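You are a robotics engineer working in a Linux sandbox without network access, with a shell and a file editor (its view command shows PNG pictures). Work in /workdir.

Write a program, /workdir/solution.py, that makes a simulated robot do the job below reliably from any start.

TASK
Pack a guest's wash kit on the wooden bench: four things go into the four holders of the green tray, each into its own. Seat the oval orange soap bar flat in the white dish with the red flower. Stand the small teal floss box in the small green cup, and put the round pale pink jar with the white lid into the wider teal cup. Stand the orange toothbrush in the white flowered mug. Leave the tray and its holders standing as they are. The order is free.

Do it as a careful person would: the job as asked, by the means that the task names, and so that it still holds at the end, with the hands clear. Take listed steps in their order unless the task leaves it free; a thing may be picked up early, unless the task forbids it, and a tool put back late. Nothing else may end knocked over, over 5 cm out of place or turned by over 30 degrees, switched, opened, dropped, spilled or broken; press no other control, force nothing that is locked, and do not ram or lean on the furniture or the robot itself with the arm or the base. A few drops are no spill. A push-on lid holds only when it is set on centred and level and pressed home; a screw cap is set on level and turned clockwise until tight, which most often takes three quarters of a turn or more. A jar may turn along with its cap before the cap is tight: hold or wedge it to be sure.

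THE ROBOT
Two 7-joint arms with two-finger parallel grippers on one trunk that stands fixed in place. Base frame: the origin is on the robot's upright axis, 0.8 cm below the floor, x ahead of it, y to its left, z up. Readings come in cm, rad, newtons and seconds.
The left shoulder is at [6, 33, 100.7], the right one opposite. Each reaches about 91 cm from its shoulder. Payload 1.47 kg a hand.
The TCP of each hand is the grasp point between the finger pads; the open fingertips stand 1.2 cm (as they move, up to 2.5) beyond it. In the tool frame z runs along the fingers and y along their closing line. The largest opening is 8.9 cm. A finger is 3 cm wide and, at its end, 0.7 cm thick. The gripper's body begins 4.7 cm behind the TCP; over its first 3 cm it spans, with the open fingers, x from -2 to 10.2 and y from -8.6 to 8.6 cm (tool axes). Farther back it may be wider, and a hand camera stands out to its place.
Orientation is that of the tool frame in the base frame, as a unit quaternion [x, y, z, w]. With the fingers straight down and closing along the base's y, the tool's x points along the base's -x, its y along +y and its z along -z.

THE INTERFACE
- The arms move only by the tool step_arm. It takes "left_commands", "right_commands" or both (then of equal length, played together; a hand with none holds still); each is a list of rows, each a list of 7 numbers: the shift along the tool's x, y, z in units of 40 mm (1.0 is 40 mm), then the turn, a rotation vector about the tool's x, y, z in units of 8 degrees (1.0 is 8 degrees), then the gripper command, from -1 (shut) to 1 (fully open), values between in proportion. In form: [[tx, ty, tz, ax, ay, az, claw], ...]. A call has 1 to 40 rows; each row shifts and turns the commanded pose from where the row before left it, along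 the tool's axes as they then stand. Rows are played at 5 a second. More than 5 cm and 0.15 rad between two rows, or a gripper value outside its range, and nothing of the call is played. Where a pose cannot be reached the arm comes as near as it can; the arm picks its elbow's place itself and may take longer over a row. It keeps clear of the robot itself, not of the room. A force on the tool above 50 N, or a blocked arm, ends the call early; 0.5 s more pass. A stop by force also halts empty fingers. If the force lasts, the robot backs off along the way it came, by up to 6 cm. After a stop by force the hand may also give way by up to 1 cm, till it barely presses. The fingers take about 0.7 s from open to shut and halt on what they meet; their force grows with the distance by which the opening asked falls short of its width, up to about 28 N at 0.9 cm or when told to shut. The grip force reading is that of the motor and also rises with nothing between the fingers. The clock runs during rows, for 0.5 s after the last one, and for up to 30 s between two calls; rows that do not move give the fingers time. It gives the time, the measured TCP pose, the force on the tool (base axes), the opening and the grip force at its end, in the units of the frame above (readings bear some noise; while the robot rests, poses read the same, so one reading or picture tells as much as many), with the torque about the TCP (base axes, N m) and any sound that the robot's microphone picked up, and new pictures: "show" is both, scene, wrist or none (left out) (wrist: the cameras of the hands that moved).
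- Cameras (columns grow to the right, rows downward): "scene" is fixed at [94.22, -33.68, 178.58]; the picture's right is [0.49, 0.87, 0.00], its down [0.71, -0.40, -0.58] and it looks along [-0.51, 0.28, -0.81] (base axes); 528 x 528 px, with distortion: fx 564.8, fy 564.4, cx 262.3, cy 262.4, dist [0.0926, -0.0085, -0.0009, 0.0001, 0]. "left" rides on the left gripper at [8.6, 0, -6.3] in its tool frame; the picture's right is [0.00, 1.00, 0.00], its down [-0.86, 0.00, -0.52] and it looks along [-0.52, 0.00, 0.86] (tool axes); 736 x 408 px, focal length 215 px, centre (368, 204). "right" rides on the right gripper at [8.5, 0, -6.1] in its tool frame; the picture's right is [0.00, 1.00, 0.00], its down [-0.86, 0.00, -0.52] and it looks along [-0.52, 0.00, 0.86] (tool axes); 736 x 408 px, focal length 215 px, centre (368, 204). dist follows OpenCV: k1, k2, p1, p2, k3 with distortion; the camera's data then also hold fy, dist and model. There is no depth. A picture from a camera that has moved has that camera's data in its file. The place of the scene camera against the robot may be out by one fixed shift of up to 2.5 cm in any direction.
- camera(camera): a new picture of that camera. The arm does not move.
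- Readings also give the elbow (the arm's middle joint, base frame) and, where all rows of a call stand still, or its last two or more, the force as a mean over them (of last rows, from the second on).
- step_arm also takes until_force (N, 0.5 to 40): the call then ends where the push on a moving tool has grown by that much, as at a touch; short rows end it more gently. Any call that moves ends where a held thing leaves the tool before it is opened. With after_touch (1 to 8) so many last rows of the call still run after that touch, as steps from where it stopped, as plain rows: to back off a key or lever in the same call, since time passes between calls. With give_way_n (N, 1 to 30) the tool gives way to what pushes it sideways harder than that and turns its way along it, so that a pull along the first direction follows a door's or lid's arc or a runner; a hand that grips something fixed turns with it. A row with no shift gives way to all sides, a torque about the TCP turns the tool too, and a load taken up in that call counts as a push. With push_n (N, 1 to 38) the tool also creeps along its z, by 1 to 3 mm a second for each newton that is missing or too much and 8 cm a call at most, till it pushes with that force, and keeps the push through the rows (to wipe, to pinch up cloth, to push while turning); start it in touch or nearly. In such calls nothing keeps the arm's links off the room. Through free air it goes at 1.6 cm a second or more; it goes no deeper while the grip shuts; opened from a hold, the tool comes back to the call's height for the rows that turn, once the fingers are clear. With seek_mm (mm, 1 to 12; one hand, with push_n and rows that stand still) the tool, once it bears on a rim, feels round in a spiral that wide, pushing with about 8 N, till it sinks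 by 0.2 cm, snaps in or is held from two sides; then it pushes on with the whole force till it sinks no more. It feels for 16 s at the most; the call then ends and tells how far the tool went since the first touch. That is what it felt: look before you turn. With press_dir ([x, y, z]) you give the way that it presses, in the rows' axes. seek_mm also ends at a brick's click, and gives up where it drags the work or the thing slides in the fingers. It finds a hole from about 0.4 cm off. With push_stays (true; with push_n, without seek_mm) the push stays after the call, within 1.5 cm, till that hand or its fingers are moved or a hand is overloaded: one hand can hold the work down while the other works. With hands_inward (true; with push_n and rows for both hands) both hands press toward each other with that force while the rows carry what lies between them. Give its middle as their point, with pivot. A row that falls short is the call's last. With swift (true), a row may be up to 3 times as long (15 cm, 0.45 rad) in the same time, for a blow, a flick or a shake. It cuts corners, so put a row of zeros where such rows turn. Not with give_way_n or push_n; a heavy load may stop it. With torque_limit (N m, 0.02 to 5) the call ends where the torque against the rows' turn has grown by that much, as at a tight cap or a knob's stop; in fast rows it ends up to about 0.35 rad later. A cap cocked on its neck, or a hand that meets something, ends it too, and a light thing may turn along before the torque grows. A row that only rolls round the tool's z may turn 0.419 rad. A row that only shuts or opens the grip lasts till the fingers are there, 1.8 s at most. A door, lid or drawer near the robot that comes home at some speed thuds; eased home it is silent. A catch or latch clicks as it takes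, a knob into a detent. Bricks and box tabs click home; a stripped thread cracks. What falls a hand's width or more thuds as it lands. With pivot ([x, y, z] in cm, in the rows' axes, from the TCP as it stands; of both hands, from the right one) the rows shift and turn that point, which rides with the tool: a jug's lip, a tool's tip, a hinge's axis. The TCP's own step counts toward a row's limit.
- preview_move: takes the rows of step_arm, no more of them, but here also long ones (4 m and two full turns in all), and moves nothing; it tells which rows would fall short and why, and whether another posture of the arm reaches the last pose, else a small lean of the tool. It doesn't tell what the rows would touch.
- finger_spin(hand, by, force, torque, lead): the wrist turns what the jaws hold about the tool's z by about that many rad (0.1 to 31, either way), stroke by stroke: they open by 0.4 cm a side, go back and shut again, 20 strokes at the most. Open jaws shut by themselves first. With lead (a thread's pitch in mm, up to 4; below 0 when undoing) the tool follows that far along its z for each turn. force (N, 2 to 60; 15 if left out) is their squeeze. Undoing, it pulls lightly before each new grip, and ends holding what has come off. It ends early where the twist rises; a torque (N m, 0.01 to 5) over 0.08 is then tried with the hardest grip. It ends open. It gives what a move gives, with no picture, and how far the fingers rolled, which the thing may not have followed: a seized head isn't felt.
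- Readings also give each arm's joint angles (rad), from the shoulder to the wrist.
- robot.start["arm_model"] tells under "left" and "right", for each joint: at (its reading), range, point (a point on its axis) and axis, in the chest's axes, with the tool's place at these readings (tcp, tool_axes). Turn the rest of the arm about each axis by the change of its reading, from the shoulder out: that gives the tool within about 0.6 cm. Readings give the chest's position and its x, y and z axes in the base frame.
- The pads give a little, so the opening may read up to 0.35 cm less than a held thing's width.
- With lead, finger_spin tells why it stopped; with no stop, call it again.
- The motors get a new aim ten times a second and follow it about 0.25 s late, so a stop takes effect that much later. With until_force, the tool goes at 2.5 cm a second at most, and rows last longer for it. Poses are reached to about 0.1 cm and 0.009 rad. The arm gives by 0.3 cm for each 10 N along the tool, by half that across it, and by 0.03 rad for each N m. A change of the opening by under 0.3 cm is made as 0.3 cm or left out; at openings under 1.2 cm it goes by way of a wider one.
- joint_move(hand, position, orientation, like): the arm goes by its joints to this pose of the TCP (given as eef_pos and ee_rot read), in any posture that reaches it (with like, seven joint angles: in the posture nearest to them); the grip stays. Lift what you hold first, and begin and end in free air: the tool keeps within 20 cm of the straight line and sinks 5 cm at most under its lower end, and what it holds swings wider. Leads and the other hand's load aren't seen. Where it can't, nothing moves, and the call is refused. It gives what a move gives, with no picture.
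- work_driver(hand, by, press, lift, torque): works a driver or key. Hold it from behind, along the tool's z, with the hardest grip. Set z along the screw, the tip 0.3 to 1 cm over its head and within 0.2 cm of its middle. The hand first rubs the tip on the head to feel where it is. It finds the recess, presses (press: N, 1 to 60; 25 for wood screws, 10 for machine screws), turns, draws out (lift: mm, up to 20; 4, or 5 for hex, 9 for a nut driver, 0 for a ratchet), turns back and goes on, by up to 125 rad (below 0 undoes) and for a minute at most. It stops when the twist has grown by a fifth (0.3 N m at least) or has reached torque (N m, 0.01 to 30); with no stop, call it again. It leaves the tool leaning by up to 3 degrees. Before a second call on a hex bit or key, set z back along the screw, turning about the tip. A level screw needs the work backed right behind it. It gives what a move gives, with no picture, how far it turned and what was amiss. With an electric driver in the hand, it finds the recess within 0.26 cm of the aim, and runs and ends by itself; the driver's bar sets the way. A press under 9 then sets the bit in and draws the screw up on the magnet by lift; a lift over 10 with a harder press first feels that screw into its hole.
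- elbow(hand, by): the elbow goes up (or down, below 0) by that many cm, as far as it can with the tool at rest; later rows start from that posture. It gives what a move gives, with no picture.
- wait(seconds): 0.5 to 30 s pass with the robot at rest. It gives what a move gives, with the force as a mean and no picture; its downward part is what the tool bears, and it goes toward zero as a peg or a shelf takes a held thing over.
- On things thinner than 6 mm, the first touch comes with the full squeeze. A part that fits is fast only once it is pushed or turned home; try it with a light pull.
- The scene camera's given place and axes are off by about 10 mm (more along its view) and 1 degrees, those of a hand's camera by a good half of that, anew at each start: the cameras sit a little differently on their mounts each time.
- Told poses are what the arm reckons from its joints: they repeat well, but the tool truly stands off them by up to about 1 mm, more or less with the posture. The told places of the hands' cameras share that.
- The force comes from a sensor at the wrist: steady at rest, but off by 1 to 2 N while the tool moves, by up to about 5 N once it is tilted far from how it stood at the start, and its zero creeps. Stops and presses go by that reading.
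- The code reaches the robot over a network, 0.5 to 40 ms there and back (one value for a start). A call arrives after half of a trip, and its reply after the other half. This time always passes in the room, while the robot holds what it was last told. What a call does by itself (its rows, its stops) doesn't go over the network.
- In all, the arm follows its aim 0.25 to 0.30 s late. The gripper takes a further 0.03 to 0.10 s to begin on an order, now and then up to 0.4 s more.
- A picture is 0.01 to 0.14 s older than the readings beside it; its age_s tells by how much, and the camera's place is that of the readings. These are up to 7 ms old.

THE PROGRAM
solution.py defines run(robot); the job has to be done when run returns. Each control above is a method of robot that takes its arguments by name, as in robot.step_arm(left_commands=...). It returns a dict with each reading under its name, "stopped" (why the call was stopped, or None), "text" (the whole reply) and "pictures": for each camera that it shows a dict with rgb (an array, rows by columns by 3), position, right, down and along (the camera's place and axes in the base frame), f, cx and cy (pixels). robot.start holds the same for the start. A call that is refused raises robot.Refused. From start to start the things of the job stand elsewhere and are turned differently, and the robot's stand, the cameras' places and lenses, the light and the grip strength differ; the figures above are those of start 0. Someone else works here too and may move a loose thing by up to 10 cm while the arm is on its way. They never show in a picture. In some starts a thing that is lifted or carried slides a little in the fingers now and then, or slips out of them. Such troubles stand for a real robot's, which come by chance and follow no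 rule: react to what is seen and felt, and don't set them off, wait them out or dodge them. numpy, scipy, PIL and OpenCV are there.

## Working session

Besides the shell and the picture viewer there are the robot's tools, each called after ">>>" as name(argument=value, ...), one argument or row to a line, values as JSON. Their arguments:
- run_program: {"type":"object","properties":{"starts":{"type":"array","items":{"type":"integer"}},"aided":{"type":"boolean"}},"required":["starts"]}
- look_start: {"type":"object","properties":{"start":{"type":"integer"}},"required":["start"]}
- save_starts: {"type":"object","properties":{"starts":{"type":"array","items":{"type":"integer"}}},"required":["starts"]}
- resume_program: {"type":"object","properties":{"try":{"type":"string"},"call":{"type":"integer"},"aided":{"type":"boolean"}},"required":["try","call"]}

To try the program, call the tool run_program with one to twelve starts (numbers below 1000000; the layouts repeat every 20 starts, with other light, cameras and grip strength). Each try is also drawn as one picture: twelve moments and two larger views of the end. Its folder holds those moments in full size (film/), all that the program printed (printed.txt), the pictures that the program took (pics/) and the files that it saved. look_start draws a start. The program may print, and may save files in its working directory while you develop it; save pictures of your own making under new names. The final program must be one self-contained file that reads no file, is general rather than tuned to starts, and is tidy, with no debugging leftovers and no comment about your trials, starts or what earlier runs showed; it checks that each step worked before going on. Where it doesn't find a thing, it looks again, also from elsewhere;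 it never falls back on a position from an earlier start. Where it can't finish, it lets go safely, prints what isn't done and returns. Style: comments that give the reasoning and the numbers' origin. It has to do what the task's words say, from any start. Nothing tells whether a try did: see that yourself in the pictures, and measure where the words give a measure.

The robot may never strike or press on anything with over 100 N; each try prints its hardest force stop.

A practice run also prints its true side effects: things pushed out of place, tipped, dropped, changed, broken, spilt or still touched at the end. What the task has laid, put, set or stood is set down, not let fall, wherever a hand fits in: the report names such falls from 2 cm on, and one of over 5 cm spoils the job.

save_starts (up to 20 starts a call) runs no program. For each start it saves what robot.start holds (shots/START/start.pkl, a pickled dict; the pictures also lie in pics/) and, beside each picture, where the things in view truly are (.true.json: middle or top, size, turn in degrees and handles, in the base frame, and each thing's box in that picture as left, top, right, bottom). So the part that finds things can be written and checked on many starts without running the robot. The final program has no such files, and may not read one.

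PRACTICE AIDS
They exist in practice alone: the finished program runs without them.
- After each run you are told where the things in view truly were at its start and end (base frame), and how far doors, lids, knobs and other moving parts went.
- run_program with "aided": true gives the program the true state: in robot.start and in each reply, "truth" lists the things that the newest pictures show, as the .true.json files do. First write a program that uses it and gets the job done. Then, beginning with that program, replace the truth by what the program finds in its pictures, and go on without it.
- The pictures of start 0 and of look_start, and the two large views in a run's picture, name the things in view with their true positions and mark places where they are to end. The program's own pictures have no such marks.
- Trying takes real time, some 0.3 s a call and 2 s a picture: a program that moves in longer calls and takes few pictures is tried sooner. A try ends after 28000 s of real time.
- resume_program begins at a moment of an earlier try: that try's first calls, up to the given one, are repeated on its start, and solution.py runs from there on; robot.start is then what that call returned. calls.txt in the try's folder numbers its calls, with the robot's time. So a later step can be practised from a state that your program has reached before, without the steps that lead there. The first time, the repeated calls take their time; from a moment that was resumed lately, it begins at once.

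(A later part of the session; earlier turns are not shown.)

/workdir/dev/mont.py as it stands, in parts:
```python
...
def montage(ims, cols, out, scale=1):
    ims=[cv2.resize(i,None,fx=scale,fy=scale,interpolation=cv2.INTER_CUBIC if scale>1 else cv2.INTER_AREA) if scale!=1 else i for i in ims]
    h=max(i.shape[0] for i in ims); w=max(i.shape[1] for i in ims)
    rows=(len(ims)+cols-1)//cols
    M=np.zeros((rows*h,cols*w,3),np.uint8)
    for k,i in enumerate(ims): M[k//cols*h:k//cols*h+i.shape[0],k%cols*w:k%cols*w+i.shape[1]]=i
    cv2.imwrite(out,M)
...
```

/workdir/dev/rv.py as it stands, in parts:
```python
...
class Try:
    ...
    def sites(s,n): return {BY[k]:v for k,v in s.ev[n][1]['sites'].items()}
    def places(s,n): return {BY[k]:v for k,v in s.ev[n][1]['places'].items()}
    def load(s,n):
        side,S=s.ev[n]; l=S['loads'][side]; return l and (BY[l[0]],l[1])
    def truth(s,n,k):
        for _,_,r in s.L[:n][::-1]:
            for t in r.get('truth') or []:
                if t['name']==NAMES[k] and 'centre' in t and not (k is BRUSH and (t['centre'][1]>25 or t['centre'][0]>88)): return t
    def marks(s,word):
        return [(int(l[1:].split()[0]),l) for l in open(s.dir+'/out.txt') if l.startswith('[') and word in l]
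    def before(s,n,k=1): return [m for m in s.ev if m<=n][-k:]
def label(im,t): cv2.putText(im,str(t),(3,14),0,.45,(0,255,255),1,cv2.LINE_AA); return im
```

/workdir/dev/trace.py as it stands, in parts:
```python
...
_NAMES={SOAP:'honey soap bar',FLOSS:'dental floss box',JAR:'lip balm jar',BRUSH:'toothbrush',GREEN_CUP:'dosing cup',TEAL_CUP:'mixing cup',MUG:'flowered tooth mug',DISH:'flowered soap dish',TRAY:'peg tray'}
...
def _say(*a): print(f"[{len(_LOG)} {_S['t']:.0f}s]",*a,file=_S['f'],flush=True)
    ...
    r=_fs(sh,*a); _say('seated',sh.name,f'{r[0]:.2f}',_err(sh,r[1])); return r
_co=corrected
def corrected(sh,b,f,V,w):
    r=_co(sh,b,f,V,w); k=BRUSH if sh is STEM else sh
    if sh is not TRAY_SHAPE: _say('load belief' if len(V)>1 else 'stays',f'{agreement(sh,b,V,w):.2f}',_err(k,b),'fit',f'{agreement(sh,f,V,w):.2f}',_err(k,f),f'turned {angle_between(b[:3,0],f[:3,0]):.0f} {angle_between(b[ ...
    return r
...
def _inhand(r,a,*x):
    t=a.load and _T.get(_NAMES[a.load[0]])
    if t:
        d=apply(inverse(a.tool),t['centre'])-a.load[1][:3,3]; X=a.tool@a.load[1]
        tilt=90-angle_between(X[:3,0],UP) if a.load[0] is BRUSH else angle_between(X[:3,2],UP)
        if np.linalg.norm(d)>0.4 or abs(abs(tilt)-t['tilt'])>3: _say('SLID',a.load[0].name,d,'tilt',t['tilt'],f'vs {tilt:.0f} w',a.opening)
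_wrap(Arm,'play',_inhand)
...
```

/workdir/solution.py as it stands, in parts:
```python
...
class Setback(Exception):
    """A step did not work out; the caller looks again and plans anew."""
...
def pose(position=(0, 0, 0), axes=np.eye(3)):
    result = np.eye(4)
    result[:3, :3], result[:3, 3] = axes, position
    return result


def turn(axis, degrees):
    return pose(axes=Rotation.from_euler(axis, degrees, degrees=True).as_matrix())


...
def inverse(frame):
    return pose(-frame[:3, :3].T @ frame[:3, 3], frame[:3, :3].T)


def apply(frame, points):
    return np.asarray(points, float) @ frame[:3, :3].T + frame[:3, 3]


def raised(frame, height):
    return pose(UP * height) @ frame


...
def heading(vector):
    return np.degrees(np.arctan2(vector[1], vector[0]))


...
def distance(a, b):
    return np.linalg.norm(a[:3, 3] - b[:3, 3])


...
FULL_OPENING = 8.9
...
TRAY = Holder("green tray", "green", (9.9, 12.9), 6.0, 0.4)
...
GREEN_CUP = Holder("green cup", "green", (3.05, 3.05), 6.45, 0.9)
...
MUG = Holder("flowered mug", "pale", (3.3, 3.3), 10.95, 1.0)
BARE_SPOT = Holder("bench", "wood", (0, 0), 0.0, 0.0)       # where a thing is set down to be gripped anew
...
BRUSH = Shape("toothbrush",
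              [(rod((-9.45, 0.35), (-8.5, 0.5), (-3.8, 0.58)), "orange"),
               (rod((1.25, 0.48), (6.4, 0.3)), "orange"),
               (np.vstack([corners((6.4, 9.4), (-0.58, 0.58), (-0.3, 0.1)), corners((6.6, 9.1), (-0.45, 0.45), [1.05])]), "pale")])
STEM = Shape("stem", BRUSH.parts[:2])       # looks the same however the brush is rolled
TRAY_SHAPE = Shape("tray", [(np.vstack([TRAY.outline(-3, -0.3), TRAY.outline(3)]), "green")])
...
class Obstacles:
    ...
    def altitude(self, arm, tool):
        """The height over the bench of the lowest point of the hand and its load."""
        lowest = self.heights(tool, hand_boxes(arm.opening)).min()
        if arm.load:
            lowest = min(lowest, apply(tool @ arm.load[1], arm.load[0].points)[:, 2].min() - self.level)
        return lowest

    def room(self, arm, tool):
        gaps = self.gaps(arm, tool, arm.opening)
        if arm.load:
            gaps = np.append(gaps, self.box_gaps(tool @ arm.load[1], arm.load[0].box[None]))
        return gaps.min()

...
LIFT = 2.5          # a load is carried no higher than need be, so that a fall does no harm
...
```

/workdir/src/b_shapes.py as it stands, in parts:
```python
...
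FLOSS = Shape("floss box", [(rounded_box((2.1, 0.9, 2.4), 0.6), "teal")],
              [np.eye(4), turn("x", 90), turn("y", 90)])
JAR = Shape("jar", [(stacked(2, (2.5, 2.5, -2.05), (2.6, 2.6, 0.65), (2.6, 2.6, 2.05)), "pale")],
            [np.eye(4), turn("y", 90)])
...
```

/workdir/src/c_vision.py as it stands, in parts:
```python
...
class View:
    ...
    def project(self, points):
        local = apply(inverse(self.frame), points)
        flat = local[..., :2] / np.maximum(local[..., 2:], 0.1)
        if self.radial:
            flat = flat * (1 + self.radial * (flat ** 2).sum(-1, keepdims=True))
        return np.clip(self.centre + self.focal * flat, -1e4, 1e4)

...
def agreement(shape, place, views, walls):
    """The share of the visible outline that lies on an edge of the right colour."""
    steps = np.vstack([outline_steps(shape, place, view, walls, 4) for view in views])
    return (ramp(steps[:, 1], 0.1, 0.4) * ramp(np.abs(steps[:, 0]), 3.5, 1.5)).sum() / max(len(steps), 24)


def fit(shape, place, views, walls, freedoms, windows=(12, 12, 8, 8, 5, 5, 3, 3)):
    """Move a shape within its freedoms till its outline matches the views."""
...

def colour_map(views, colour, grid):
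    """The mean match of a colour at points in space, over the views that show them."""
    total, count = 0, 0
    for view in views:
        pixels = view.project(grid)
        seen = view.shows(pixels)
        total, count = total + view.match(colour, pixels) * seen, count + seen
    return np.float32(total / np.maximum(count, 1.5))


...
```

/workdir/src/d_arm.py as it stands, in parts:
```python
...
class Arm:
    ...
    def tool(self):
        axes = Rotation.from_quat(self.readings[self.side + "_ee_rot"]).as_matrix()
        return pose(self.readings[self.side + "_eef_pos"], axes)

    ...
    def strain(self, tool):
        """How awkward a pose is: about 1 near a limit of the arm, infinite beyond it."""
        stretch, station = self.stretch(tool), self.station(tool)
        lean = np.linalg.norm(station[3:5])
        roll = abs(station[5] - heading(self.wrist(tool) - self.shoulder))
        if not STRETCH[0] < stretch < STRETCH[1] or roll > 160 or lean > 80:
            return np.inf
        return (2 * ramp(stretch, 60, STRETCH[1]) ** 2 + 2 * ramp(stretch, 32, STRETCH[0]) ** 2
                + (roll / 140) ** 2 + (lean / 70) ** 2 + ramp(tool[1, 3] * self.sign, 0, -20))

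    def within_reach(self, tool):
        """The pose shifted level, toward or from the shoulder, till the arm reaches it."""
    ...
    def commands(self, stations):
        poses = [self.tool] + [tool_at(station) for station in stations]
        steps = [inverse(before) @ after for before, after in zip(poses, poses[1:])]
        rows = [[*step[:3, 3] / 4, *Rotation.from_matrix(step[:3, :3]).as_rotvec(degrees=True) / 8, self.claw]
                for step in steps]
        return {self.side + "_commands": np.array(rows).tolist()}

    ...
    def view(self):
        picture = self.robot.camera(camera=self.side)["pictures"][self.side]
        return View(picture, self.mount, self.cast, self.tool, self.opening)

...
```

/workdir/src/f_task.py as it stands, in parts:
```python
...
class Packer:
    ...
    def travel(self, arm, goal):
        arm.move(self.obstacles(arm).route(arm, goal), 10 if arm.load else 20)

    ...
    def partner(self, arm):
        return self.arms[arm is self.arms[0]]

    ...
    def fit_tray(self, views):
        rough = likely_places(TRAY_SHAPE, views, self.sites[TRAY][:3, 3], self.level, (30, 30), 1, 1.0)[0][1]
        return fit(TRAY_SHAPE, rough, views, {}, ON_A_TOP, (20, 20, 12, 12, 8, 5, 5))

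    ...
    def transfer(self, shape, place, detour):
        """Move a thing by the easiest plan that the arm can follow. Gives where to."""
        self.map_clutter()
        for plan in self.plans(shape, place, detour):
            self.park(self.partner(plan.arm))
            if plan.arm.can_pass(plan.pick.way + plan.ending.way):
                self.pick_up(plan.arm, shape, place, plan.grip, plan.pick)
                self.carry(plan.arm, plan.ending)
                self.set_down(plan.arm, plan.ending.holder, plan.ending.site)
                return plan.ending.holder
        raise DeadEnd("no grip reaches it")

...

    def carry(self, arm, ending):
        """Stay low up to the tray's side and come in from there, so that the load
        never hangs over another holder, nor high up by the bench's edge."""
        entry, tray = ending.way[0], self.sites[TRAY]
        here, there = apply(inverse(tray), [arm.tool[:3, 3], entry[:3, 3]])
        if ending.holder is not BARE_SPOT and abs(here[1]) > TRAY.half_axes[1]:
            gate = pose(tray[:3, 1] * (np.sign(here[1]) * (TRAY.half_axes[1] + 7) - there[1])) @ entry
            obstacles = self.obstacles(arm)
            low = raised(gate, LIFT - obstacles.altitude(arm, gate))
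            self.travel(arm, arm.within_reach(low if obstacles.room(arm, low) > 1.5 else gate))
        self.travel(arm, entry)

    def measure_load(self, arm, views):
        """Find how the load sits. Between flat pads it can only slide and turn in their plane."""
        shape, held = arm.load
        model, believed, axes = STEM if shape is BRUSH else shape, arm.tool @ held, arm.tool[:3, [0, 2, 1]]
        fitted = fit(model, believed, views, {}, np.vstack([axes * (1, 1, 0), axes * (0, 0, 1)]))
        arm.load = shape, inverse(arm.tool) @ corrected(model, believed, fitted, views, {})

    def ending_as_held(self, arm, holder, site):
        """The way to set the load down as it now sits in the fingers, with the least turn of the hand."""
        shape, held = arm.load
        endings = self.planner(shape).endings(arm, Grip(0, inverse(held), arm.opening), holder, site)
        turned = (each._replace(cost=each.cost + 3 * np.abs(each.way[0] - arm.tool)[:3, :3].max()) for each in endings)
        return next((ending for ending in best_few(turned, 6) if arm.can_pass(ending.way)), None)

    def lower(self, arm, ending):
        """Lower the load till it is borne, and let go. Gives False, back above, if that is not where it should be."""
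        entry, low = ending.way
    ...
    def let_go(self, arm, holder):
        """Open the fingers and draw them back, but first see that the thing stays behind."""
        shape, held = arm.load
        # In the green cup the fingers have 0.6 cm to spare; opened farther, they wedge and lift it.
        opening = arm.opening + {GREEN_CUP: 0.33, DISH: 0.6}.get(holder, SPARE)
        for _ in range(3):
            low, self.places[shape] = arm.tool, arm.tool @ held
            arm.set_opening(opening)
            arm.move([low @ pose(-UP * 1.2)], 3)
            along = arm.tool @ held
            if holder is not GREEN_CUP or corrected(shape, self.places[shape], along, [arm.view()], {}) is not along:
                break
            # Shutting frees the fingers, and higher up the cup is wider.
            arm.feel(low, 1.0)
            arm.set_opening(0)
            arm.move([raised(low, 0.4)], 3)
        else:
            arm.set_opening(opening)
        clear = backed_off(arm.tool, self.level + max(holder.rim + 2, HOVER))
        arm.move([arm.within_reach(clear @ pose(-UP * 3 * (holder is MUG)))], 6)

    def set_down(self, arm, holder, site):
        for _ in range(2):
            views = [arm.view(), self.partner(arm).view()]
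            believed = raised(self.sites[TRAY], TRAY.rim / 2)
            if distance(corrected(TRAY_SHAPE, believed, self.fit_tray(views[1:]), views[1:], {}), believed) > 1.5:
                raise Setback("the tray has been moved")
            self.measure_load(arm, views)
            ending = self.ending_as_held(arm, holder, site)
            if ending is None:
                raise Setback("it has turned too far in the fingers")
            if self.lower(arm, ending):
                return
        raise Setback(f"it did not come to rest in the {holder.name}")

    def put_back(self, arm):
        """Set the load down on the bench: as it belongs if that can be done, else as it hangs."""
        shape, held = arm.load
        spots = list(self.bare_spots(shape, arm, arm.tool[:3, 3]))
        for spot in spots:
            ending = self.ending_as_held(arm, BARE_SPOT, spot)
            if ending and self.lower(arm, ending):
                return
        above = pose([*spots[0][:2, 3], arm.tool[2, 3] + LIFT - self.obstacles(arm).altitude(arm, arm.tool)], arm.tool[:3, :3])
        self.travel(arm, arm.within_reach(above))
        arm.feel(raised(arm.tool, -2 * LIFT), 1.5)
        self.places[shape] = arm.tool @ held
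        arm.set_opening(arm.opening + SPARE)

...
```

```bash
cd /workdir && python - <<'E'
s=open('src/f_task.py').read()
a=s.index("    def carry("); b=s.index("    def ending_as_held(")
s=s[:a]+'''    def carry(self, arm, ending):
        """Stay low up to the tray's side and come in from there, so that the load
        never hangs over another holder, nor high up by the bench's edge."""
        entry, tray, obstacles = ending.way[0], self.sites[TRAY], self.obstacles(arm)
        here, there = apply(inverse(tray), [arm.tool[:3, 3], entry[:3, 3]])
        gates = []
        if ending.holder is not BARE_SPOT and abs(here[1]) > TRAY.half_axes[1]:
            gates = [pose(tray[:3, 1] * (np.sign(here[1]) * (TRAY.half_axes[1] + 8) - there[1])) @ entry]
        if gates and ending.holder is MUG:      # the brush travels lying, and is stood up only there
            now, then = (heading((tool @ arm.load[1])[:3, 0]) for tool in (arm.tool, entry))
            gates.insert(0, pose(gates[0][:3, 3], (turn("z", then - now) @ arm.tool)[:3, :3]))
        for gate in gates:
            gate = arm.within_reach(raised(gate, LIFT - obstacles.altitude(arm, gate)))
            if obstacles.room(arm, gate) > 1.2 and arm.strain(gate) < np.inf:
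                self.travel(arm, gate)
        self.travel(arm, entry)

    def load_has_slid(self, arm, views):
        """Measure how the load sits. Between flat pads it can only slide and turn in their plane."""
        shape, held = arm.load
        model, believed, axes = STEM if shape is BRUSH else shape, arm.tool @ held, arm.tool[:3, [0, 2, 1]]
        fitted = fit(model, believed, views, {}, np.vstack([axes * (1, 1, 0), axes * (0, 0, 1)]))
        if not fits_better(model, fitted, believed, views):
            return False
        arm.load = shape, inverse(arm.tool) @ fitted
        return True

'''+s[b:]
a=s.index("    def set_down("); b=s.index("    def put_back(")
s=s[:a]+'''    def set_down(self, arm, ending):
        for again in (False, True):
            views = [arm.view(), self.partner(arm).view()]
            tray, believed = self.fit_tray(views[1:]), raised(self.sites[TRAY], TRAY.rim / 2)
            if distance(tray, believed) > 1.5 and fits_better(TRAY_SHAPE, tray, believed, views[1:]):
                raise Setback("the tray has been moved")
            if self.load_has_slid(arm, views) or again:
                ending = self.ending_as_held(arm, ending.holder, ending.site)
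            if ending is None:
                raise Setback("it has turned too far in the fingers")
            if self.lower(arm, ending):
                return
        raise Setback("it did not come to rest where it should")

'''+s[b:]
s=s.replace("self.set_down(plan.arm, plan.ending.holder, plan.ending.site)","self.set_down(plan.arm, plan.ending)")
s=s.replace('''            along = arm.tool @ held
            if holder is not GREEN_CUP or corrected(shape, self.places[shape], along, [arm.view()], {}) is not along:
''','''            if holder is not GREEN_CUP or not fits_better(shape, arm.tool @ held, self.places[shape], [arm.view()]):
''')
open('src/f_task.py','w').write(s)
s=open('src/c_vision.py').read()
a=s.index("def corrected("); b=s.index("def colour_map(")
s=s[:a]+'''def fits_better(shape, new, old, views):
    """Whether the views clearly favour a new pose over the old one."""
    return agreement(shape, new, views, {}) > max(agreement(shape, old, views, {}) + 0.12, 0.5)


'''+s[b:]
open('src/c_vision.py','w').write(s)
s=open('src/d_arm.py').read()
s=s.replace("lean > 80:","lean > 83:")
open('src/d_arm.py','w').write(s)
s=open('dev/trace.py').read()
s=s.replace("_co=corrected\ndef corrected(sh,b,f,V,w):\n    r=_co(sh,b,f,V,w);","_co=fits_better\ndef fits_better(sh,f,b,V):\n    w={}; r=_co(sh,f,b,V);").replace("'TAKEN' if r is f else ''","'TAKEN' if r else ''")
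s=s.replace("if np.linalg.norm(d)>0.4 or abs(abs(tilt)-t['tilt'])>3:","if np.linalg.norm(d)>0.55 or (abs(abs(tilt)-t['tilt'])>4 and not (a.load[0] is BRUSH and t['tilt']>85)):")
open('dev/trace.py','w').write(s)
E
cat > dev/drop.py <<'E'


# ================= dev: practice drops, to rehearse the recovery =================
_play=Arm.play; _DR={}
def _drop_play(a,stations,**o):
    if not _DR:
        g=np.random.default_rng(int(abs(a.robot.start['pictures']['scene']['position'][0])*1000))
        for sh,(p,lo,hi) in _WHEN.items(): _DR[sh]=int(g.integers(lo,hi)) if g.random()<p else 10**6
    if a.load and not o:
        sh=a.load[0]; n=_DR[sh]
        if n<len(stations):
            _DR[sh]=10**6; c=a.commands(stations[:n+2]); rows=list(c.values())[0]
            for r in rows[-2:]: r[6]=min(1.,2*(a.opening+1.0)/FULL_OPENING-1)
            a.robot.step_arm(**c); a.readings=a.robot.step_arm(**{a.side+'_commands':[[0]*6+[-1.]]*6})
            t=_T[_NAMES[sh]]; _say('DROP',sh.name,apply(inverse(_S['P'].sites[TRAY]),a.tool[:3,3]),'->',apply(inverse(_S['P'].sites[TRAY]),t['centre']),'tilt',t['tilt'])
            a.slipped=True; raise Setback('it slipped from the fingers')
        _DR[sh]-=len(stations)
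    return _play(a,stations,**o)
Arm.play=_drop_play
E
cat > dev/build.py <<'E'
import sys,glob
parts=sorted(glob.glob('/workdir/src/?_*.py'))
s=''.join(open(p).read() for p in parts)
for a in sys.argv[1:]: s+=open(f'/workdir/dev/{a}.py').read() if a.isidentifier() else a+'\n'
open('/workdir/solution.py','w').write(s); print(len(s.splitlines()),'lines')
E
grep -h stays runs/012*/out.txt | awk '{print $4, $(NF-14), $(NF-15),$(NF-16),$(NF-17)}' | head -0; grep -h stays runs/012*/out.txt | sed 's/.*stays \([0-9.]*\).*fit \([0-9.]*\).*/\1 \2/' | tr '\n' ';'
python dev/build.py trace drop "_WHEN={FLOSS:(1,7,32),JAR:(1,14,30),SOAP:(0,7,30),BRUSH:(1,28,52)}"
```

```text
0.28 0.11;0.27 0.09;0.10 0.18;0.19 0.05;0.23 0.14;0.25 0.10;0.30 0.20;0.29 0.10;0.26 0.07;0.25 0.10;1492 lines
```

>>> run_program(
  starts=[120,123,125,129,132,138],
  aided=true,
)

```text
start 120: the program ran to its end; ended at 358 s after 220 calls; force stops 0; side effects: none; picture: runs/013_start120/film.png
truly, at the start (base frame, cm): dental floss box middle [54.7, -34.1, 88.6], turned 118.0 degrees; dosing cup top [50.9, -10.0, 87.1], turned -96.0 degrees; honey soap bar middle [54.3, 33.8, 87.7], turned -28.0 degrees; flower dish top [53.1, 2.3, 87.2], turned -6.0 degrees; lip balm jar middle [53.3, 20.4, 88.0], turned -96.0 degrees; mixing cup middle [63.1, 2.3, 90.1], turned -96.0 degrees; toothbrush middle [48.7, -43.3, 87.0], turned 30.0 degrees; rose mug top [60.8, -11.0, 87.2], turned -96.0 degrees; lip balm jar lid middle [53.3, 20.4, 89.5], turned -96.0 degrees; dosing cup middle [50.9, -10.0, 89.6], turned -96.0 degrees; flowered soap dish middle [53.1, 2.3, 87.7], turned -6.0 degrees; flowered tooth mug middle [60.8, -11.0, 91.8], turned -96.0 degrees; peg tray middle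 [57.1, -3.1, 89.2], turned -96.0 degrees
truly, at the end (base frame, cm): dental floss box middle [50.8, -9.9, 89.5], turned -135.0 degrees; dosing cup top [50.8, -9.9, 87.1], turned -95.0 degrees; honey soap bar middle [53.1, 2.3, 88.7], turned -97.0 degrees; flower dish top [53.1, 2.3, 87.2], turned -6.0 degrees; lip balm jar middle [63.2, 2.3, 89.3], turned 69.0 degrees; mixing cup middle [63.2, 2.3, 90.1], turned -94.0 degrees; toothbrush middle [62.4, -10.6, 96.1], turned 16.0 degrees; rose mug top [60.8, -11.0, 87.2], turned -96.0 degrees; toothbrush middle [56.3, 45.4, 86.7], turned -96.0 degrees; dosing cup middle [50.8, -9.9, 89.6], turned -95.0 degrees; flowered tooth mug middle [60.8, -11.0, 91.8], turned -96.0 degrees; wax spatula middle [75.7, -38.6, 86.3], turned -100.0 degrees; flowered soap dish middle [53.1, 2.3, 87.7], turned -6.0 degrees; blush brush middle [78.9, -46.9, 87.5], turned -91.0 degrees; rinsing beaker middle [78.1, -24.3, 91.2], turned -96.0 degrees
truly, parts that move: left bench top drawer slides from 0 (shut) to 343 (open) mm: 0 at the start, 0 to 0 on the way, 0 at the end; battery tester switch turns from -7 (shut) to 7 (open) degrees: -7 at the start, -7 to -7 on the way, -7 at the end; right bench top drawer slides from 0 (shut) to 343 (open) mm: 0 at the start, 0 to 0 on the way, 0 at the end

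start 123: the program ran to its end; ended at 443 s after 277 calls; force stops 0; side effects: none; picture: runs/013_start123/film.png
truly, at the start (base frame, cm): dental floss box middle [68.2, -22.4, 88.5], turned -165.0 degrees; dosing cup top [55.8, -4.6, 87.0], turned -91.0 degrees; honey soap bar middle [76.9, 31.4, 87.6], turned -40.0 degrees; flower dish top [56.9, 7.8, 87.1], turned -1.0 degrees; lip balm jar middle [55.6, 25.9, 88.0], turned -91.0 degrees; mixing cup middle [66.9, 8.8, 90.0], turned -91.0 degrees; toothbrush middle [54.5, -34.6, 86.9], turned 148.0 degrees; rose mug top [65.8, -4.7, 87.1], turned -91.0 degrees; lip balm jar lid middle [55.6, 25.9, 89.5], turned -91.0 degrees; flowered soap dish middle [56.9, 7.8, 87.7], turned -1.0 degrees; dosing cup middle [55.8, -4.6, 89.5], turned -91.0 degrees; peg tray middle [61.4, 2.8, 89.1], turned -91.0 degrees
truly, at the end (base frame, cm): dental floss box middle [55.8, -4.6, 89.5], turned -135.0 degrees; dosing cup top [55.8, -4.6, 87.0], turned -91.0 degrees; honey soap bar middle [56.9, 7.8, 88.6], turned -92.0 degrees; flower dish top [56.9, 7.8, 87.1], turned -1.0 degrees; mixing cup middle [67.0, 8.7, 90.0], turned -91.0 degrees; toothbrush middle [67.4, -4.0, 96.1], turned 31.0 degrees; rose mug top [65.8, -4.7, 87.1], turned -91.0 degrees; toothbrush middle [56.4, 51.1, 86.7], turned -91.0 degrees; dosing cup middle [55.8, -4.6, 89.5], turned -91.0 degrees; flowered tooth mug middle [65.8, -4.7, 91.8], turned -91.0 degrees; flowered soap dish middle [56.9, 7.8, 87.7], turned -1.0 degrees; comb middle [82.0, 44.6, 86.3], turned -96.0 degrees; open tin of wood wax middle [77.9, 59.2, 87.2], turned -91.0 degrees; lip balm jar lid middle [67.0, 8.8, 90.4], turned -66.0 degrees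; wax spatula middle [83.1, -30.9, 86.3], turned -95.0 degrees; blush brush middle [86.9, -38.9, 87.5], turned -85.0 degrees
truly, parts that move: left bench top drawer slides from 0 (shut) to 343 (open) mm: 0 at the start, 0 to 0 on the way, 0 at the end; battery tester switch turns from -7 (shut) to 7 (open) degrees: -7 at the start, -7 to -7 on the way, -7 at the end; battery tester bay spring contact slides from 0 (shut) to 3 (open) mm: -0 at the start, -0 to -0 on the way, -0 at the end; wax warmer dial turns from 0 (shut) to 180 (open) degrees: 0 at the start, 0 to 0 on the way, 0 at the end

start 125: the program ran to its end; ended at 1574 s after 1103 calls; force stops 0; side effects: none; picture: runs/013_start125/film.png
truly, at the start (base frame, cm): dental floss box middle [61.5, -28.1, 87.8], turned -23.0 degrees; dosing cup top [50.9, -5.3, 86.3], turned -94.0 degrees; honey soap bar middle [64.9, 34.7, 86.9], turned 56.0 degrees; flower dish top [52.7, 7.1, 86.4], turned -4.0 degrees; lip balm jar middle [52.3, 25.2, 87.2], turned -94.0 degrees; mixing cup middle [62.8, 7.5, 89.3], turned -94.0 degrees; toothbrush middle [53.4, -47.4, 86.2], turned -139.0 degrees; rose mug top [60.9, -5.9, 86.4], turned -94.0 degrees; lip balm jar lid middle [52.3, 25.2, 88.7], turned -94.0 degrees; flowered soap dish middle [52.7, 7.1, 86.9], turned -4.0 degrees; dosing cup middle [50.9, -5.3, 88.8], turned -94.0 degrees; peg tray middle [56.9, 1.8, 88.4], turned -94.0 degrees; flowered tooth mug middle [60.9, -5.9, 91.0], turned -94.0 degrees
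truly, at the end (base frame, cm): dental floss box middle [50.9, -5.2, 88.7], turned 45.0 degrees; dosing cup top [51.0, -5.2, 86.3], turned -94.0 degrees; honey soap bar middle [52.8, 7.1, 87.9], turned 85.0 degrees; flower dish top [52.7, 7.1, 86.4], turned -4.0 degrees; lip balm jar middle [62.4, 9.1, 88.3], turned 164.0 degrees; mixing cup middle [61.8, 3.0, 89.3], turned -91.0 degrees; toothbrush middle [57.0, -7.5, 90.6], turned 107.0 degrees; toothbrush middle [54.4, 50.3, 85.9], turned -94.0 degrees; dosing cup middle [51.0, -5.2, 88.8], turned -94.0 degrees; flowered tooth mug middle [60.9, -6.0, 91.0], turned -94.0 degrees; lip balm jar lid middle [62.9, 10.6, 88.3], turned 164.0 degrees; flowered soap dish middle [52.7, 7.1, 86.9], turned -4.0 degrees; wax spatula middle [76.8, -33.0, 85.5], turned -98.0 degrees; blush brush middle [80.2, -41.1, 86.7], turned -89.0 degrees; comb middle [79.7, 42.5, 85.6], turned -99.0 degrees; open tin of wood wax middle [76.4, 57.2, 86.5], turned -94.0 degrees
truly, parts that move: left bench top drawer slides from 0 (shut) to 343 (open) mm: 0 at the start, 0 to 0 on the way, 0 at the end; battery tester switch turns from -7 (shut) to 7 (open) degrees: -7 at the start, -7 to -7 on the way, -7 at the end; right bench top drawer slides from 0 (shut) to 343 (open) mm: 0 at the start, 0 to 0 on the way, 0 at the end; battery tester bay spring contact slides from 0 (shut) to 3 (open) mm: -0 at the start, -0 to -0 on the way, -0 at the end; wax warmer dial turns from 0 (shut) to 180 (open) degrees: 0 at the start, 0 to 0 on the way, 0 at the end; ultraviolet steriliser start button slides from 0 (shut) to 3 (open) mm: -0 at the start, -0 to -0 on the way, -0 at the end; ultrasonic cleaner start button slides from 0 (shut) to 3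 (open) mm: -0 at the start, -0 to -0 on the way, -0 at the end

start 129: the program ran to its end; ended at 297 s after 176 calls; force stops 0; side effects: none; picture: runs/013_start129/film.png
truly, at the start (base frame, cm): dental floss box middle [53.1, -20.8, 89.2], turned -68.0 degrees; dosing cup top [49.3, -2.9, 87.7], turned -88.0 degrees; honey soap bar middle [62.7, 52.4, 88.3], turned 155.0 degrees; flower dish top [49.9, 9.7, 87.8], turned 2.0 degrees; lip balm jar middle [47.7, 27.6, 88.7], turned -88.0 degrees; mixing cup middle [59.8, 11.1, 90.8], turned -88.0 degrees; toothbrush middle [50.4, -38.8, 87.6], turned 92.0 degrees; rose mug top [59.3, -2.5, 87.8], turned -88.0 degrees; lip balm jar lid middle [47.7, 27.6, 90.2], turned -88.0 degrees; dosing cup middle [49.3, -2.9, 90.3], turned -88.0 degrees; flowered tooth mug middle [59.3, -2.5, 92.5], turned -88.0 degrees; flowered soap dish middle [49.9, 9.7, 88.4], turned 2.0 degrees; peg tray middle [54.5, 4.9, 89.8], turned -88.0 degrees
truly, at the end (base frame, cm): dental floss box middle [49.2, -2.9, 90.1], turned 45.0 degrees; dosing cup top [49.3, -2.9, 87.7], turned -88.0 degrees; honey soap bar middle [49.8, 9.7, 89.3], turned -89.0 degrees; flower dish top [49.9, 9.7, 87.8], turned 2.0 degrees; mixing cup middle [60.0, 10.2, 90.8], turned -89.0 degrees; toothbrush middle [60.8, -1.6, 96.8], turned 34.0 degrees; rose mug top [59.3, -2.5, 87.8], turned -88.0 degrees; toothbrush middle [47.3, 52.8, 87.4], turned -88.0 degrees; dosing cup middle [49.3, -2.9, 90.3], turned -88.0 degrees; comb middle [73.2, 47.6, 87.0], turned -93.0 degrees; flowered tooth mug middle [59.3, -2.5, 92.5], turned -88.0 degrees; open tin of wood wax middle [68.4, 61.9, 87.9], turned -88.0 degrees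; flowered soap dish middle [49.9, 9.7, 88.4], turned 2.0 degrees; lip balm jar lid middle [60.1, 10.2, 91.1], turned -97.0 degrees; left bench top drawer middle [58.2, 60.0, 74.4], slid to 0.0 (shut 0.0, open 34.3); wax spatula middle [77.8, -27.8, 87.0], turned -92.0 degrees
truly, parts that move: left bench top drawer slides from 0 (shut) to 343 (open) mm: 0 at the start, 0 to 0 on the way, 0 at the end; battery tester switch turns from -7 (shut) to 7 (open) degrees: -7 at the start, -7 to -7 on the way, -7 at the end; ultraviolet steriliser start button slides from 0 (shut) to 3 (open) mm: -0 at the start, -0 to -0 on the way, -0 at the end; battery tester bay spring contact slides from 0 (shut) to 3 (open) mm: -0 at the start, -0 to -0 on the way, -0 at the end

start 132: the program ran to its end; ended at 366 s after 221 calls; force stops 0; side effects: none; picture: runs/013_start132/film.png
truly, at the start (base frame, cm): dental floss box middle [65.4, -8.3, 89.4], turned -87.0 degrees; dosing cup top [55.2, 2.1, 87.9], turned -85.0 degrees; honey soap bar middle [65.3, 58.2, 88.5], turned 105.0 degrees; flower dish top [55.2, 14.7, 88.0], turned 5.0 degrees; lip balm jar middle [52.2, 32.5, 88.8], turned -85.0 degrees; mixing cup middle [65.0, 16.5, 90.9], turned -85.0 degrees; toothbrush middle [61.3, -39.1, 87.8], turned -9.0 degrees; rose mug top [65.2, 3.0, 88.0], turned -85.0 degrees; lip balm jar lid middle [52.2, 32.5, 90.3], turned -85.0 degrees; flowered soap dish middle [55.2, 14.7, 88.5], turned 5.0 degrees; dosing cup middle [55.2, 2.1, 90.4], turned -85.0 degrees; peg tray middle [60.1, 10.1, 90.0], turned -85.0 degrees
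truly, at the end (base frame, cm): dental floss box middle [55.0, 2.2, 90.3], turned 46.0 degrees; honey soap bar middle [55.1, 14.7, 89.5], turned 94.0 degrees; flower dish top [55.2, 14.7, 88.0], turned 5.0 degrees; lip balm jar middle [65.6, 16.3, 89.7], turned -108.0 degrees; mixing cup middle [65.6, 16.3, 90.9], turned -84.0 degrees; toothbrush middle [75.3, 4.0, 99.5], turned -2.0 degrees; toothbrush middle [50.6, 57.6, 87.5], turned -85.0 degrees; dosing cup middle [55.1, 2.2, 90.4], turned -85.0 degrees; comb middle [76.7, 53.6, 87.2], turned -90.0 degrees; open tin of wood wax middle [71.3, 67.7, 88.1], turned -85.0 degrees; flowered tooth mug middle [65.2, 3.0, 92.6], turned -85.0 degrees; flowered soap dish middle [55.2, 14.7, 88.5], turned 5.0 degrees; lip balm jar lid middle [65.6, 16.3, 91.2], turned -108.0 degrees; left bench top drawer middle [61.2, 65.4, 74.6], slid to 0.0 (shut 0.0, open 34.3)
truly, parts that move: left bench top drawer slides from 0 (shut) to 343 (open) mm: 0 at the start, 0 to 0 on the way, 0 at the end; battery tester switch turns from -7 (shut) to 7 (open) degrees: -7 at the start, -7 to -7 on the way, -7 at the end; left bench second drawer slides from 0 (shut) to 343 (open) mm: 0 at the start, 0 to 0 on the way, 0 at the end; battery tester bay spring contact slides from 0 (shut) to 3 (open) mm: -0 at the start, -0 to -0 on the way, -0 at the end

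start 138: the program ran to its end; ended at 318 s after 195 calls; force stops 0; side effects: none; picture: runs/013_start138/film.png
truly, at the start (base frame, cm): dental floss box middle [50.3, -43.4, 89.3], turned -177.0 degrees; dosing cup top [51.9, -4.0, 87.8], turned -89.0 degrees; honey soap bar middle [45.2, 41.9, 88.4], turned 149.0 degrees; flower dish top [52.6, 8.5, 87.9], turned 1.0 degrees; lip balm jar middle [50.8, 26.5, 88.8], turned -89.0 degrees; mixing cup middle [62.6, 9.7, 90.8], turned -89.0 degrees; toothbrush middle [62.6, -49.1, 87.7], turned 138.0 degrees; rose mug top [61.9, -3.8, 87.9], turned -89.0 degrees; dosing cup middle [51.9, -4.0, 90.3], turned -89.0 degrees; lip balm jar lid middle [50.8, 26.5, 90.3], turned -89.0 degrees; flowered soap dish middle [52.6, 8.5, 88.5], turned 1.0 degrees; flowered tooth mug middle [61.9, -3.8, 92.6], turned -89.0 degrees; peg tray middle [57.2, 3.6, 89.9], turned -89.0 degrees
truly, at the end (base frame, cm): dental floss box middle [51.9, -3.9, 90.2], turned -135.0 degrees; dosing cup top [51.9, -4.0, 87.8], turned -89.0 degrees; honey soap bar middle [52.8, 8.6, 89.4], turned 89.0 degrees; flower dish top [52.6, 8.5, 87.9], turned 1.0 degrees; lip balm jar middle [62.6, 9.7, 89.7], turned -96.0 degrees; mixing cup middle [62.6, 9.7, 90.8], turned -89.0 degrees; toothbrush middle [61.6, -2.1, 96.9], turned 103.0 degrees; rose mug top [61.9, -3.8, 87.9], turned -89.0 degrees; toothbrush middle [50.8, 51.7, 87.5], turned -89.0 degrees; dosing cup middle [51.9, -4.0, 90.3], turned -89.0 degrees; flowered tooth mug middle [61.9, -3.8, 92.6], turned -89.0 degrees; comb middle [76.6, 46.0, 87.1], turned -94.0 degrees; flowered soap dish middle [52.6, 8.5, 88.5], turned 1.0 degrees; open tin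 of wood wax middle [72.1, 60.4, 88.0], turned -89.0 degrees; lip balm jar lid middle [62.6, 9.7, 91.2], turned -96.0 degrees; wax spatula middle [79.9, -29.4, 87.1], turned -93.0 degrees
truly, parts that move: left bench top drawer slides from 0 (shut) to 343 (open) mm: 0 at the start, 0 to 0 on the way, 0 at the end; battery tester switch turns from -7 (shut) to 7 (open) degrees: -7 at the start, -7 to -7 on the way, -7 at the end
```

```bash
cd /workdir/dev && python sm.py 13 14
```

```text
== 120 jar d [0. 0.] z 3.1 tilt 180 220 calls
   [44 98s] DROP jar [ 5.22  7.75 14.47] -> [ 3.11 32.1   2.27] tilt 180
   The jar: it slipped from the fingers.
   [71 131s] SLID jar [-0.03 -0.04 -0.14] tilt 180 vs 0 w 5.16
   [76 138s] SLID jar [ 0.02 -0.11 -0.26] tilt 180 vs 0 w 5.16
   [134 229s] DROP floss box [ -4.37 -22.88   8.36] -> [ -3.63 -24.43   2.47] tilt 0
   The floss box: it slipped from the fingers.
== 123 floss box d [0. 0.] z 3.4 tilt 179 277 calls
   [44 93s] DROP jar [ 5.24 15.79 14.49] -> [ 5.4  18.2   1.85] tilt 0
   The jar: it slipped from the fingers.
   [127 209s] DROP floss box [ -5.55 -19.04  14.31] -> [  0.23 -16.65   2.05] tilt 90
   The floss box: it slipped from the fingers.
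   [143 239s] SLID floss box [ 0.1  -0.08 -0.05] tilt 180 vs 0 w 1.8
   [151 249s] lowered True bench [ 57.65 -24.66] (36,60,31) short -0.10
   [165 267s] SLID floss box [ 0.01 -0.12 -0.01] tilt 180 vs 0 w 1.8
   [197 317s] DROP toothbrush [  5.92 -20.94  24.27] -> [ 15.36 -30.41   1.05] tilt 2
   The toothbrush: it slipped from the fingers.
   [225 361s] lowered True bench [ 63.8  -37.19] (4,30,40) short -0.05
== 125 jar d [0.6 6.1] z 2.9 tilt 89; toothbrush d [-3.9 -1.5] z 5.2 tilt 27 1103 calls
   [44 95s] DROP jar [ 5.37  6.04 14.47] -> [5.29 7.95 2.88] tilt 89
   The jar: it slipped from the fingers.
   The jar: it is no longer where it was seen.
   The jar: the fingers did not close on it as planned.
   The jar: no grip reaches it.
   [279 420s] DROP floss box [ -5.61 -20.93  10.35] -> [ -6.66 -20.64   2.38] tilt 0
   The floss box: it slipped from the fingers.
   [296 444s] SLID floss box [-0.03 -0.15  0.65] tilt 1 vs 0 w 1.8
   [298 444s] load belief 0.63 [51.03 -5.38 96.25] err [ 0.13 -0.08  0.65] dyaw -0 tilt 1 fit 0.86 [50.95 -5.45 95.54] err [ 0.05 -0.15 -0.06] dyaw -0 tilt 1 turned 0 0 TAKEN
   [328 492s] DROP toothbrush [  3.7  -20.9   26.79] -> [ 0.55 -9.27  5.18] tilt 27
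   The toothbrush: it slipped from the fingers.
   The toothbrush: it is nowhere to be seen.
   The jar: the fingers met something on their way down.
   The jar: it is no longer where it was seen.
== 129 OK 176 calls
   [44 96s] DROP jar [ 5.27  5.88 14.54] -> [5.76 5.16 2.79] tilt 0
   The jar: it slipped from the fingers.
   [94 174s] DROP floss box [ -4.03 -23.23   8.43] -> [ -3.99 -23.1    2.39] tilt 0
   The floss box: it slipped from the fingers.
== 132 floss box d [-0.1  0. ] z 3.3 tilt 180; toothbrush d [10.1  1. ] z 12.5 tilt 6 221 calls
   [43 93s] DROP jar [ 5.25 20.93  7.46] -> [ 4.39 21.1   1.83] tilt 0
   The jar: it slipped from the fingers.
   [118 204s] DROP floss box [ -1.96 -20.05   8.42] -> [  0.72 -17.43   0.93] tilt 90
   The floss box: it slipped from the fingers.
   [135 235s] SLID floss box [ 0.11 -0.13 -0.02] tilt 180 vs 0 w 4.2
   [143 246s] lowered True bench [ 60.33 -16.33] (-2,60,32) short -0.01
   [157 265s] SLID floss box [-0.12 -0.01  0.05] tilt 180 vs 0 w 1.79
   [194 327s] DROP toothbrush [ 6.71 -7.09 26.82] -> [14.62 -7.37 12.53] tilt 6
   The toothbrush: it slipped from the fingers.
== 138 OK 195 calls
   [44 94s] DROP jar [ 5.27 20.92 11.56] -> [ 5.42 20.9   1.95] tilt 0
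   The jar: it slipped from the fingers.
   [118 200s] DROP floss box [ -6.29 -26.45   8.34] -> [ -6.53 -30.06   2.45] tilt 0
   The floss box: it slipped from the fingers.
   [167 274s] DROP toothbrush [ 3.87 -5.36 27.89] -> [ 4.17 -5.78 10.05] tilt 65
   The toothbrush: it slipped from the fingers.
```

```bash
cd /workdir/dev; cat > /tmp/t.py <<'E'
import sys; sys.path.insert(0,'/workdir/dev')
from rv import *
ims=[]
def add(T,m,sh):
    v=T.view(m); c3=np.array(T.truth(m,sh)['centre'],float); c=v.project(c3); im=cv2.imread(T.files[m]); r=int(215*4.5/apply(inverse(v.frame),c3)[2])
    p=cv2.getRectSubPix(im,(2*r,2*r),tuple(map(float,c))); ims.append(label(cv2.resize(p,(210,210),interpolation=cv2.INTER_CUBIC),f'{T.tag} {m} t{T.truth(m,sh)["tilt"]}'))
for st,sh,w in ((123,FLOSS,'DROP floss'),(132,FLOSS,'DROP floss'),(120,JAR,'DROP jar')):
    T=Try(13,st); n=T.marks(w)[0][0]
    for m in [m for m in T.ev if m>n][:6]: add(T,m,sh)
T=Try(13,125); n=T.marks('DROP jar')[0][0]
for m in [m for m in T.ev if m>n][4:6]: add(T,m,JAR)
for w,sh in (('plan jar',JAR),('plan floss',FLOSS)):
    T=Try(13,120)
    for m in T.before(T.marks(w)[0][0],2): add(T,m,sh)
montage(ims,6,'/workdir/view/a.png')
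E
python /tmp/t.py; grep "seated tooth" ../runs/013_start132/out.txt
```

```text
[202 341s] seated toothbrush 0.74 [67.12  3.83 96.32] err [-8.18 -0.17 -3.18] dyaw 23 tilt 6
[220 362s] seated toothbrush 0.76 [67.08  3.94 96.32] err [-8.22 -0.06 -3.18] dyaw 26 tilt 6
```

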